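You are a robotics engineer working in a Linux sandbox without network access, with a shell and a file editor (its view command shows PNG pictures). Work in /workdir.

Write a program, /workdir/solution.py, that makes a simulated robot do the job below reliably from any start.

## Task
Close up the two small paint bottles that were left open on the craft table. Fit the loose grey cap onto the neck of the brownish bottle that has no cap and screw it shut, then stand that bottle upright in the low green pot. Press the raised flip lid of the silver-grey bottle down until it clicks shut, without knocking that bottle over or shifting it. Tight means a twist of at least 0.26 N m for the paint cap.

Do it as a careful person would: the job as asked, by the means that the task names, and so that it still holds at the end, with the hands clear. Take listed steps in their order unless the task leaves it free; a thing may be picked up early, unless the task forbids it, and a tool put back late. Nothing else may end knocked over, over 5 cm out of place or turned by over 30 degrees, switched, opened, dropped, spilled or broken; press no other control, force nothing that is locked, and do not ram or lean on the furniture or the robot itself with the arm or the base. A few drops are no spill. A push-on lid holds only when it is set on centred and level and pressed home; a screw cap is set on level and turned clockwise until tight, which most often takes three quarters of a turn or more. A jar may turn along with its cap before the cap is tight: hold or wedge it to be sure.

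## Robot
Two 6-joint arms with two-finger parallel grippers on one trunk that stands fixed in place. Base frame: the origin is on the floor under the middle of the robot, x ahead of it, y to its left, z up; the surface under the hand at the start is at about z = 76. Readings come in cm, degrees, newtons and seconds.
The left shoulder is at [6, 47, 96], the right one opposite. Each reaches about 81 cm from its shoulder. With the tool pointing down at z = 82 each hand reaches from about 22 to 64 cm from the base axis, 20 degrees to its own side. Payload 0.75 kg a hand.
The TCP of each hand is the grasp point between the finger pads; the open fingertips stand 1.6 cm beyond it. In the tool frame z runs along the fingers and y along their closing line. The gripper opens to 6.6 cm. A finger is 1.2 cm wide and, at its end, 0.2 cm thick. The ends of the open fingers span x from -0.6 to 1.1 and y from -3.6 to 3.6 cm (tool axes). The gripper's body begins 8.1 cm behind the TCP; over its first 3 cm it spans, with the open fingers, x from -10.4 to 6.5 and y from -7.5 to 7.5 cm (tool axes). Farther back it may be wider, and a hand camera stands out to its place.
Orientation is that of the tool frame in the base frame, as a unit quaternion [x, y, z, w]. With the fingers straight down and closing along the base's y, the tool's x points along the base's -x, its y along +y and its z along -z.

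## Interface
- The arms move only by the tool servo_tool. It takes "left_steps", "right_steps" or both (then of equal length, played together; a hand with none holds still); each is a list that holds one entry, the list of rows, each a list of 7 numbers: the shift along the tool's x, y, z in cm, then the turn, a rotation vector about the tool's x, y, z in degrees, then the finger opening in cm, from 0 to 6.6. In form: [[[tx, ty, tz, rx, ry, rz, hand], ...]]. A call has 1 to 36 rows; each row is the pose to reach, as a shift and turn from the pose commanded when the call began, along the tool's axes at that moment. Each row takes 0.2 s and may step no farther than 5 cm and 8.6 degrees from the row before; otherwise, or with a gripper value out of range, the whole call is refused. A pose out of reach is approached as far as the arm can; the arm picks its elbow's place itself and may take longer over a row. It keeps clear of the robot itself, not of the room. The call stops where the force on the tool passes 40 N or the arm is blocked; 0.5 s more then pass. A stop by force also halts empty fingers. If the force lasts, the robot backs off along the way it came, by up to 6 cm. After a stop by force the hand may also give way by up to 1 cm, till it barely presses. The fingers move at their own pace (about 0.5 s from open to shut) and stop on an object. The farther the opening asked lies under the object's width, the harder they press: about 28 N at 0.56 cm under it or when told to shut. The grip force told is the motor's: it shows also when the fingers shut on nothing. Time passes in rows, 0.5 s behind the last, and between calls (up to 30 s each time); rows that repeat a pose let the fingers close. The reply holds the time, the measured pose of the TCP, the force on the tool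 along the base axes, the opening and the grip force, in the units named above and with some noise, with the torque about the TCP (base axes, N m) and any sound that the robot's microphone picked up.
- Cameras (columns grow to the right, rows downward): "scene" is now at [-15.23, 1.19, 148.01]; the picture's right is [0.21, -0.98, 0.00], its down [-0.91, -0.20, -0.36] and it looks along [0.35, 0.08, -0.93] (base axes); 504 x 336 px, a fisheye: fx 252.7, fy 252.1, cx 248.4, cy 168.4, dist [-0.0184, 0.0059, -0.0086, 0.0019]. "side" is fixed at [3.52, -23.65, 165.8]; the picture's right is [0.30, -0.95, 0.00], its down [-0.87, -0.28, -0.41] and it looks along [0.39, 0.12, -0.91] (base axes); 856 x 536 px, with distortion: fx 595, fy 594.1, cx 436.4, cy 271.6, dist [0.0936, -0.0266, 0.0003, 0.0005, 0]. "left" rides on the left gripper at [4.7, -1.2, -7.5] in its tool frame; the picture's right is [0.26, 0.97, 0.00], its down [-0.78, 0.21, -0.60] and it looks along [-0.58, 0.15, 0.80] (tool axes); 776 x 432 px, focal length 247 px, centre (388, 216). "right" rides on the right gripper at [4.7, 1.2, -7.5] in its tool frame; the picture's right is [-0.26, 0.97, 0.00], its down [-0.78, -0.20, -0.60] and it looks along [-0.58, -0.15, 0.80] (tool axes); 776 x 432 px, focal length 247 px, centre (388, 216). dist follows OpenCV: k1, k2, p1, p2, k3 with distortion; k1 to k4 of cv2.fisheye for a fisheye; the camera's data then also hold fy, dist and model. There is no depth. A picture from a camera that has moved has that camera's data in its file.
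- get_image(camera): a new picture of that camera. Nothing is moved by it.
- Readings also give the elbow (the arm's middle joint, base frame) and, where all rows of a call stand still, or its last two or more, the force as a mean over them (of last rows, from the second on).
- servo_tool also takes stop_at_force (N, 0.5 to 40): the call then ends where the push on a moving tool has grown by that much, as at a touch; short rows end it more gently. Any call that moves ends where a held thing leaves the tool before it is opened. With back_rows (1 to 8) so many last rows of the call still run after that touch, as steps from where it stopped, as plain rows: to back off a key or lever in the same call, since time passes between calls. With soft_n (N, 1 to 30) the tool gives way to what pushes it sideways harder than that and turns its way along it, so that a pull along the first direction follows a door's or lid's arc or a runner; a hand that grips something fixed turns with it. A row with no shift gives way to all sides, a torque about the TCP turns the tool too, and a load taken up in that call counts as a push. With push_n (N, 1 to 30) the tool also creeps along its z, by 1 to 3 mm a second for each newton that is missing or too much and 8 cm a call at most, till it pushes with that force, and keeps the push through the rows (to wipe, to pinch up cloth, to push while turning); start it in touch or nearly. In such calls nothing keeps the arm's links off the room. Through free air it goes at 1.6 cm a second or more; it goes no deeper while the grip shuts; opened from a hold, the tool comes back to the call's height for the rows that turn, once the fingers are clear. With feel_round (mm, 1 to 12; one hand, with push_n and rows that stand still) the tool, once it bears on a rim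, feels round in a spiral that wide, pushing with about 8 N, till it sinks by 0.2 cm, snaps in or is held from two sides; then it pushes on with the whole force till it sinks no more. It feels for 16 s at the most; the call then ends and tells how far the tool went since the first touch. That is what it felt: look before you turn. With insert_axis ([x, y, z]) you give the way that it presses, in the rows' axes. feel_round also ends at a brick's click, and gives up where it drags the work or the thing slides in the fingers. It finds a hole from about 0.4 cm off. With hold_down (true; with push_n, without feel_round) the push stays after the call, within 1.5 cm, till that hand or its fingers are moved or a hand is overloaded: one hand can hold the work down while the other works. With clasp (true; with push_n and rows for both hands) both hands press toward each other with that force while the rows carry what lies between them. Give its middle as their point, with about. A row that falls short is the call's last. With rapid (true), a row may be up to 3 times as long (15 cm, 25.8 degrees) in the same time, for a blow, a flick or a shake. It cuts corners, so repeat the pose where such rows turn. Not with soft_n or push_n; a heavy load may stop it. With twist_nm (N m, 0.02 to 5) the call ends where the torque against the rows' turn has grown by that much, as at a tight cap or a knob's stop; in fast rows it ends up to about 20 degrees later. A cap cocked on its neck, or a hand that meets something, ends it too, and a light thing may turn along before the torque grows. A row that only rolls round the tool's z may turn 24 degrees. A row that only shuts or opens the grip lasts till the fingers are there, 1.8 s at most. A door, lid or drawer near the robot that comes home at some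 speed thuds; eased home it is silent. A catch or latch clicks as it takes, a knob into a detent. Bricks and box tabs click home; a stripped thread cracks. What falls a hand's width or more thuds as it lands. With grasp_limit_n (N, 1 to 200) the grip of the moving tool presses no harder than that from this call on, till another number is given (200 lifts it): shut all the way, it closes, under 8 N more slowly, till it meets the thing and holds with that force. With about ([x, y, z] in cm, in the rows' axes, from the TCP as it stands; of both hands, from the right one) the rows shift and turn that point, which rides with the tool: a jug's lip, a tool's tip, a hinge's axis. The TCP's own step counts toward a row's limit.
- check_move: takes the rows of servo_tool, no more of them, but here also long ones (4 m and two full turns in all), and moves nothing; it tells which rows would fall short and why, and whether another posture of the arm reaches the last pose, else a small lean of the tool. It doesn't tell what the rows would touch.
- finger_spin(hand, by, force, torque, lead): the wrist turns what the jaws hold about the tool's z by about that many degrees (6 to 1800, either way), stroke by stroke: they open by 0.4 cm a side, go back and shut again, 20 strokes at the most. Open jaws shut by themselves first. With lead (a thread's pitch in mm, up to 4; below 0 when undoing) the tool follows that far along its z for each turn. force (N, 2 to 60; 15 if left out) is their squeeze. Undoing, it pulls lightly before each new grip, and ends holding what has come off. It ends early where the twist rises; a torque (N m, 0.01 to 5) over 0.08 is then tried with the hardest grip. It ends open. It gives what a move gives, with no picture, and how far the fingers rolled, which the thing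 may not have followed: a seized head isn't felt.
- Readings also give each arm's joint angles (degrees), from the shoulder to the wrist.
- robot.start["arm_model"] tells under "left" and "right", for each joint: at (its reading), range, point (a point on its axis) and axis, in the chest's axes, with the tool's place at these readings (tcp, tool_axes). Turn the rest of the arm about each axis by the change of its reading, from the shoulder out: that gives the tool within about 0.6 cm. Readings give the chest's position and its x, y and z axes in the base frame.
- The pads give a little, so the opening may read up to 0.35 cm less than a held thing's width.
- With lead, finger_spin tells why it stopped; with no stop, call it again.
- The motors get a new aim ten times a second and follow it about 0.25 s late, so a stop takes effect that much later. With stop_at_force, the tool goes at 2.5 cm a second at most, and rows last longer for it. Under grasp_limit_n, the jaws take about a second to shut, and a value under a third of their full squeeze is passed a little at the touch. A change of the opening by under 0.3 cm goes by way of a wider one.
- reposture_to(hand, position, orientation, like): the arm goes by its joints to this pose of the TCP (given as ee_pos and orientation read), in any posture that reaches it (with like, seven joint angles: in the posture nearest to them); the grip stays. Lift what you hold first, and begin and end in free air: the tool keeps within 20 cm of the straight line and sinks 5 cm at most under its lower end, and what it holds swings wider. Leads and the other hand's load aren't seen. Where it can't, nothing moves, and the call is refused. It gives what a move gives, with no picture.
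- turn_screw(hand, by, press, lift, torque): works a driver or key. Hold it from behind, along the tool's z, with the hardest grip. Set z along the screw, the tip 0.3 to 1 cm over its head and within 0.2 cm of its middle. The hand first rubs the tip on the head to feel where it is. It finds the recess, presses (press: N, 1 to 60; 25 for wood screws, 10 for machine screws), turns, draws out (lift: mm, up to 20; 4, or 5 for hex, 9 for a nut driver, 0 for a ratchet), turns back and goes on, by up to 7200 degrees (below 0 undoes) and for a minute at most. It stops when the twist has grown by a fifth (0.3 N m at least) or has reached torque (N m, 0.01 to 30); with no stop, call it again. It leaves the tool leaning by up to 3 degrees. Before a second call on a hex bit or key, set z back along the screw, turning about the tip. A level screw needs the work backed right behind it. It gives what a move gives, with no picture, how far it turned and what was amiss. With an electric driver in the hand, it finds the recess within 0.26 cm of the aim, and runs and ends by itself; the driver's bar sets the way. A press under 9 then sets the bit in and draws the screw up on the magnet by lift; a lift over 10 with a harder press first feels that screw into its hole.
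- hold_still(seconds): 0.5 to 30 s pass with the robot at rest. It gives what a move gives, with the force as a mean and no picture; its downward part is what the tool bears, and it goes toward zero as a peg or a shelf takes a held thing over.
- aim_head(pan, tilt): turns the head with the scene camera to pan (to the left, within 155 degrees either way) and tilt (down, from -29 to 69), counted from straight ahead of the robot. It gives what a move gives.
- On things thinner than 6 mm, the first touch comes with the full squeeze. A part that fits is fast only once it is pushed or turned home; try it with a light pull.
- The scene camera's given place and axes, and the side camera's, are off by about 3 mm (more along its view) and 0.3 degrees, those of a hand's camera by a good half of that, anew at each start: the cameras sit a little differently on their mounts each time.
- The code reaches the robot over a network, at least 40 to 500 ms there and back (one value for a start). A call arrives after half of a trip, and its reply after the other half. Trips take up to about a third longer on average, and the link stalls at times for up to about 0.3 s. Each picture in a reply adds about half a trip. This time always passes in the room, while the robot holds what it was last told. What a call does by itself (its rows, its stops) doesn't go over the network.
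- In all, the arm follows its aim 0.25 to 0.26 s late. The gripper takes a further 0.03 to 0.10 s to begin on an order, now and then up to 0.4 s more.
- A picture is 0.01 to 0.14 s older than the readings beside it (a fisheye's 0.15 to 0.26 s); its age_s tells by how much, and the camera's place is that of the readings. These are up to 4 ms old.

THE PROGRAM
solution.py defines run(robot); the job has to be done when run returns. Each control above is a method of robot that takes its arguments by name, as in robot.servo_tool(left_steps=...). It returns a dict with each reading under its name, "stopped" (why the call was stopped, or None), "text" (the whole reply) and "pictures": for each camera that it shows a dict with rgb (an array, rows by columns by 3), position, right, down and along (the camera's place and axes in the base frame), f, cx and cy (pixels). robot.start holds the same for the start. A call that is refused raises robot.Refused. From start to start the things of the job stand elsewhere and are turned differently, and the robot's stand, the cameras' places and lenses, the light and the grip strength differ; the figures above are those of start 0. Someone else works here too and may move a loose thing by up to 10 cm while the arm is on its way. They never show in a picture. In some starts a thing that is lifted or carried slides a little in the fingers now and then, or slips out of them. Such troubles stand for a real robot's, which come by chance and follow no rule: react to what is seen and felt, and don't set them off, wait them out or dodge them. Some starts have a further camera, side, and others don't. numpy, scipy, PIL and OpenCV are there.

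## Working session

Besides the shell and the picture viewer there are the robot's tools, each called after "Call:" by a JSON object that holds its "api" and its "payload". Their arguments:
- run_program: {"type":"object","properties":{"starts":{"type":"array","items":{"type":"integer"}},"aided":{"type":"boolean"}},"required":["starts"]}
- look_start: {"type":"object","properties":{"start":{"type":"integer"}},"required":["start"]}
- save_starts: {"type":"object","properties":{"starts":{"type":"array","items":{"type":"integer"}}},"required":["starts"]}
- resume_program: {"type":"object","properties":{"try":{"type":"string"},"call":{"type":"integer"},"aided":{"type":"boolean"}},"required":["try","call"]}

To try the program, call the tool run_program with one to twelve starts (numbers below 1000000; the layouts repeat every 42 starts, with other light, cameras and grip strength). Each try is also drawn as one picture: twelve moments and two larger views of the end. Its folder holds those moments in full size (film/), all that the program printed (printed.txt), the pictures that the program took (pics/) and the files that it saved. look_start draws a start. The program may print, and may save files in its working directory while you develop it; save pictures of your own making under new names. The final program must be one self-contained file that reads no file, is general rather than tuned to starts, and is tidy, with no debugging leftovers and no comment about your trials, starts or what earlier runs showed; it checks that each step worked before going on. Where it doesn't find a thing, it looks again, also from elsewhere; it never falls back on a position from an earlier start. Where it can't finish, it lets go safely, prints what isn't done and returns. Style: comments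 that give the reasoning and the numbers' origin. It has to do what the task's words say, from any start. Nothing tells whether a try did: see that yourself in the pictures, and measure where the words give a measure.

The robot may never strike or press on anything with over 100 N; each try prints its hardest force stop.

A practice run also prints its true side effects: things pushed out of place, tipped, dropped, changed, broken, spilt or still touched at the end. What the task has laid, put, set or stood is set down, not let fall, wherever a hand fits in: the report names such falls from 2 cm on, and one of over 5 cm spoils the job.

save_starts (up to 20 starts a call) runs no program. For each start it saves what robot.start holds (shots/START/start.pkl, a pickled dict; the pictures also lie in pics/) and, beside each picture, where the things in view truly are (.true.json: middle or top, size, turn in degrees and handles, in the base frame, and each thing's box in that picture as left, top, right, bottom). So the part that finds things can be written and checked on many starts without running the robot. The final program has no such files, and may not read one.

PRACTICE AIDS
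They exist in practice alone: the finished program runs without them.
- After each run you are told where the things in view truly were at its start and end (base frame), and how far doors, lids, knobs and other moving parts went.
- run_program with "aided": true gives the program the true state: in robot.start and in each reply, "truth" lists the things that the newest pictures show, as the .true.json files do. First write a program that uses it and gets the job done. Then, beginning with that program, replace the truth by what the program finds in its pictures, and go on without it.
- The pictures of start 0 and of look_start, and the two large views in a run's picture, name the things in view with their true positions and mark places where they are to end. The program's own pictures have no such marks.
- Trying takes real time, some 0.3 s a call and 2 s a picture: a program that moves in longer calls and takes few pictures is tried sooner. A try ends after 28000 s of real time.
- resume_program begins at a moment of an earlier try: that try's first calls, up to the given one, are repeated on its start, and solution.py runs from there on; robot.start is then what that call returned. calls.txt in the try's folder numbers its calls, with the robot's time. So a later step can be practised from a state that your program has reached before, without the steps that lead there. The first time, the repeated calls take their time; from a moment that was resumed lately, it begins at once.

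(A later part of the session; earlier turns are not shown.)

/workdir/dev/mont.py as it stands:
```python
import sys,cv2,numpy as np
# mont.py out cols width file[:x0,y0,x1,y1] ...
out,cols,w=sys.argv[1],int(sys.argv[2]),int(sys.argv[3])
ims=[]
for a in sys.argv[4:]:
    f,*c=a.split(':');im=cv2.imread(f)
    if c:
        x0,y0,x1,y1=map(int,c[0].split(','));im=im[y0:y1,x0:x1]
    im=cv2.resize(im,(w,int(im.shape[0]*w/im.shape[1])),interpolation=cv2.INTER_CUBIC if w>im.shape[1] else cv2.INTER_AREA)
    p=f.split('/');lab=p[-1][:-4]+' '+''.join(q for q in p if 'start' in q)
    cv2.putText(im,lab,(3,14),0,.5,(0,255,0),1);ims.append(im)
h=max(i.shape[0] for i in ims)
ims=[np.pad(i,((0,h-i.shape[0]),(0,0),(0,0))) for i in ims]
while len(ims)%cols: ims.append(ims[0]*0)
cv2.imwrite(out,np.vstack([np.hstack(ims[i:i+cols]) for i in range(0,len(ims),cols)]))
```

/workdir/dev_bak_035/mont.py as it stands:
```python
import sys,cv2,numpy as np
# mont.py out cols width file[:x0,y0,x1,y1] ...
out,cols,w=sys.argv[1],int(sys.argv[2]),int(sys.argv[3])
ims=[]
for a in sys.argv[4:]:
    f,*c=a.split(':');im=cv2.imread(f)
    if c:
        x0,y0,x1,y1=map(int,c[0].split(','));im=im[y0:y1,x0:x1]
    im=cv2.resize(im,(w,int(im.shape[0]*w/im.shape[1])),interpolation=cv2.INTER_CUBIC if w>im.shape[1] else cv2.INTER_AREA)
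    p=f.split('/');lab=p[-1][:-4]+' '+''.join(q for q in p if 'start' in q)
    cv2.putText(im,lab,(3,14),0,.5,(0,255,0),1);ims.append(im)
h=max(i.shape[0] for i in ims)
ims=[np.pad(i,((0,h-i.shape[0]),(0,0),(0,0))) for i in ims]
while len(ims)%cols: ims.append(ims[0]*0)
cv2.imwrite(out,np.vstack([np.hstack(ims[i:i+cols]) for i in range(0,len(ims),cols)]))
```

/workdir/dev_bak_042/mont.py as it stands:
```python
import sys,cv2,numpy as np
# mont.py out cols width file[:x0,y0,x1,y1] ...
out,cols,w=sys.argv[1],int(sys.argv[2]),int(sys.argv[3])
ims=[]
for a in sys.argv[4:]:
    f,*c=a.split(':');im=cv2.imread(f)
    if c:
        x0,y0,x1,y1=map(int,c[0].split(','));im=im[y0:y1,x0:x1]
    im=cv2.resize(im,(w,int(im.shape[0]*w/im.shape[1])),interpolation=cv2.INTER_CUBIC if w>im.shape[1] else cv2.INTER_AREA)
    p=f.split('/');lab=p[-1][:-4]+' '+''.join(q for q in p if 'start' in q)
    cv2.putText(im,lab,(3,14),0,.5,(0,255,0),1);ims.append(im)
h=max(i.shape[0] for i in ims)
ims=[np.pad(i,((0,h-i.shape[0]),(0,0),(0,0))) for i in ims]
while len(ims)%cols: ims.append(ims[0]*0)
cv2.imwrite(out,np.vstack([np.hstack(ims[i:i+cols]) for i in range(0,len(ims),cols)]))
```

```bash
cd /workdir && cmp solution.py runs/058_start129018/solution.py && cmp solution.py runs/057_start265529/solution.py && echo same; grep -n -i "dbg\|truth\|pickle\|trial\|start [0-9]" solution.py; grep -h "N m" runs/05[78]_*/printed.txt | awk '{print $7}' | sort | tr '\n' ' '; ls runs/057_start258310/film | tr '\n' ' '; grep -n get_image runs/057_start258310/calls.txt | awk '{print $2}' | tail -36 | tr '\n' ' '; python dev/mont.py /tmp/m.png 2 600 $(ls runs/057_start258310/pics/*_right.png | tail -9 | head -1) $(ls runs/057_start258310/pics/*_right.png | tail -3 | head -1) $(ls runs/058_start129018/pics/*_right.png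 | tail -3 | head -1) $(ls runs/058_start129018/pics/*_right.png | tail -1)
```

```text
same
0.40 0.41 0.41 0.41 0.42 0.42 0.44 0.44 0.45 0.47 0.50 0.51 00_0s.png 01_28s.png 02_56s.png 03_81s.png 04_133s.png 05_169s.png 06_203s.png 07_255s.png 08_319s.png 09_399s.png 10_496s.png 11_603s.png 313.5 343.3 371.5 374.1 396.9 399.3 403.4 406.8 410.6 414.9 418.5 423.1 425.9 429.3 433.7 437.3 440.7 446.4 449.6 453.4 458.3 461.4 465.2 470.4 489.1 491.6 502.3 508.8 509.4 514.0 524.9 532.3 536.8 541.7 555.3 598.8 
```

View /tmp/m.png

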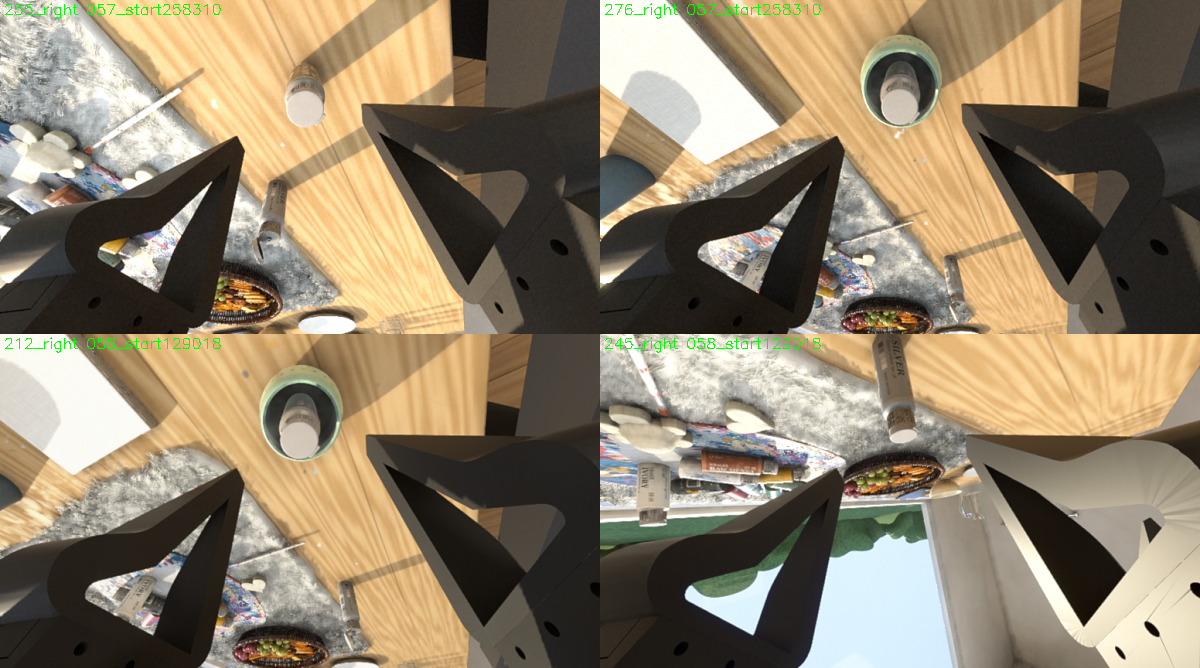

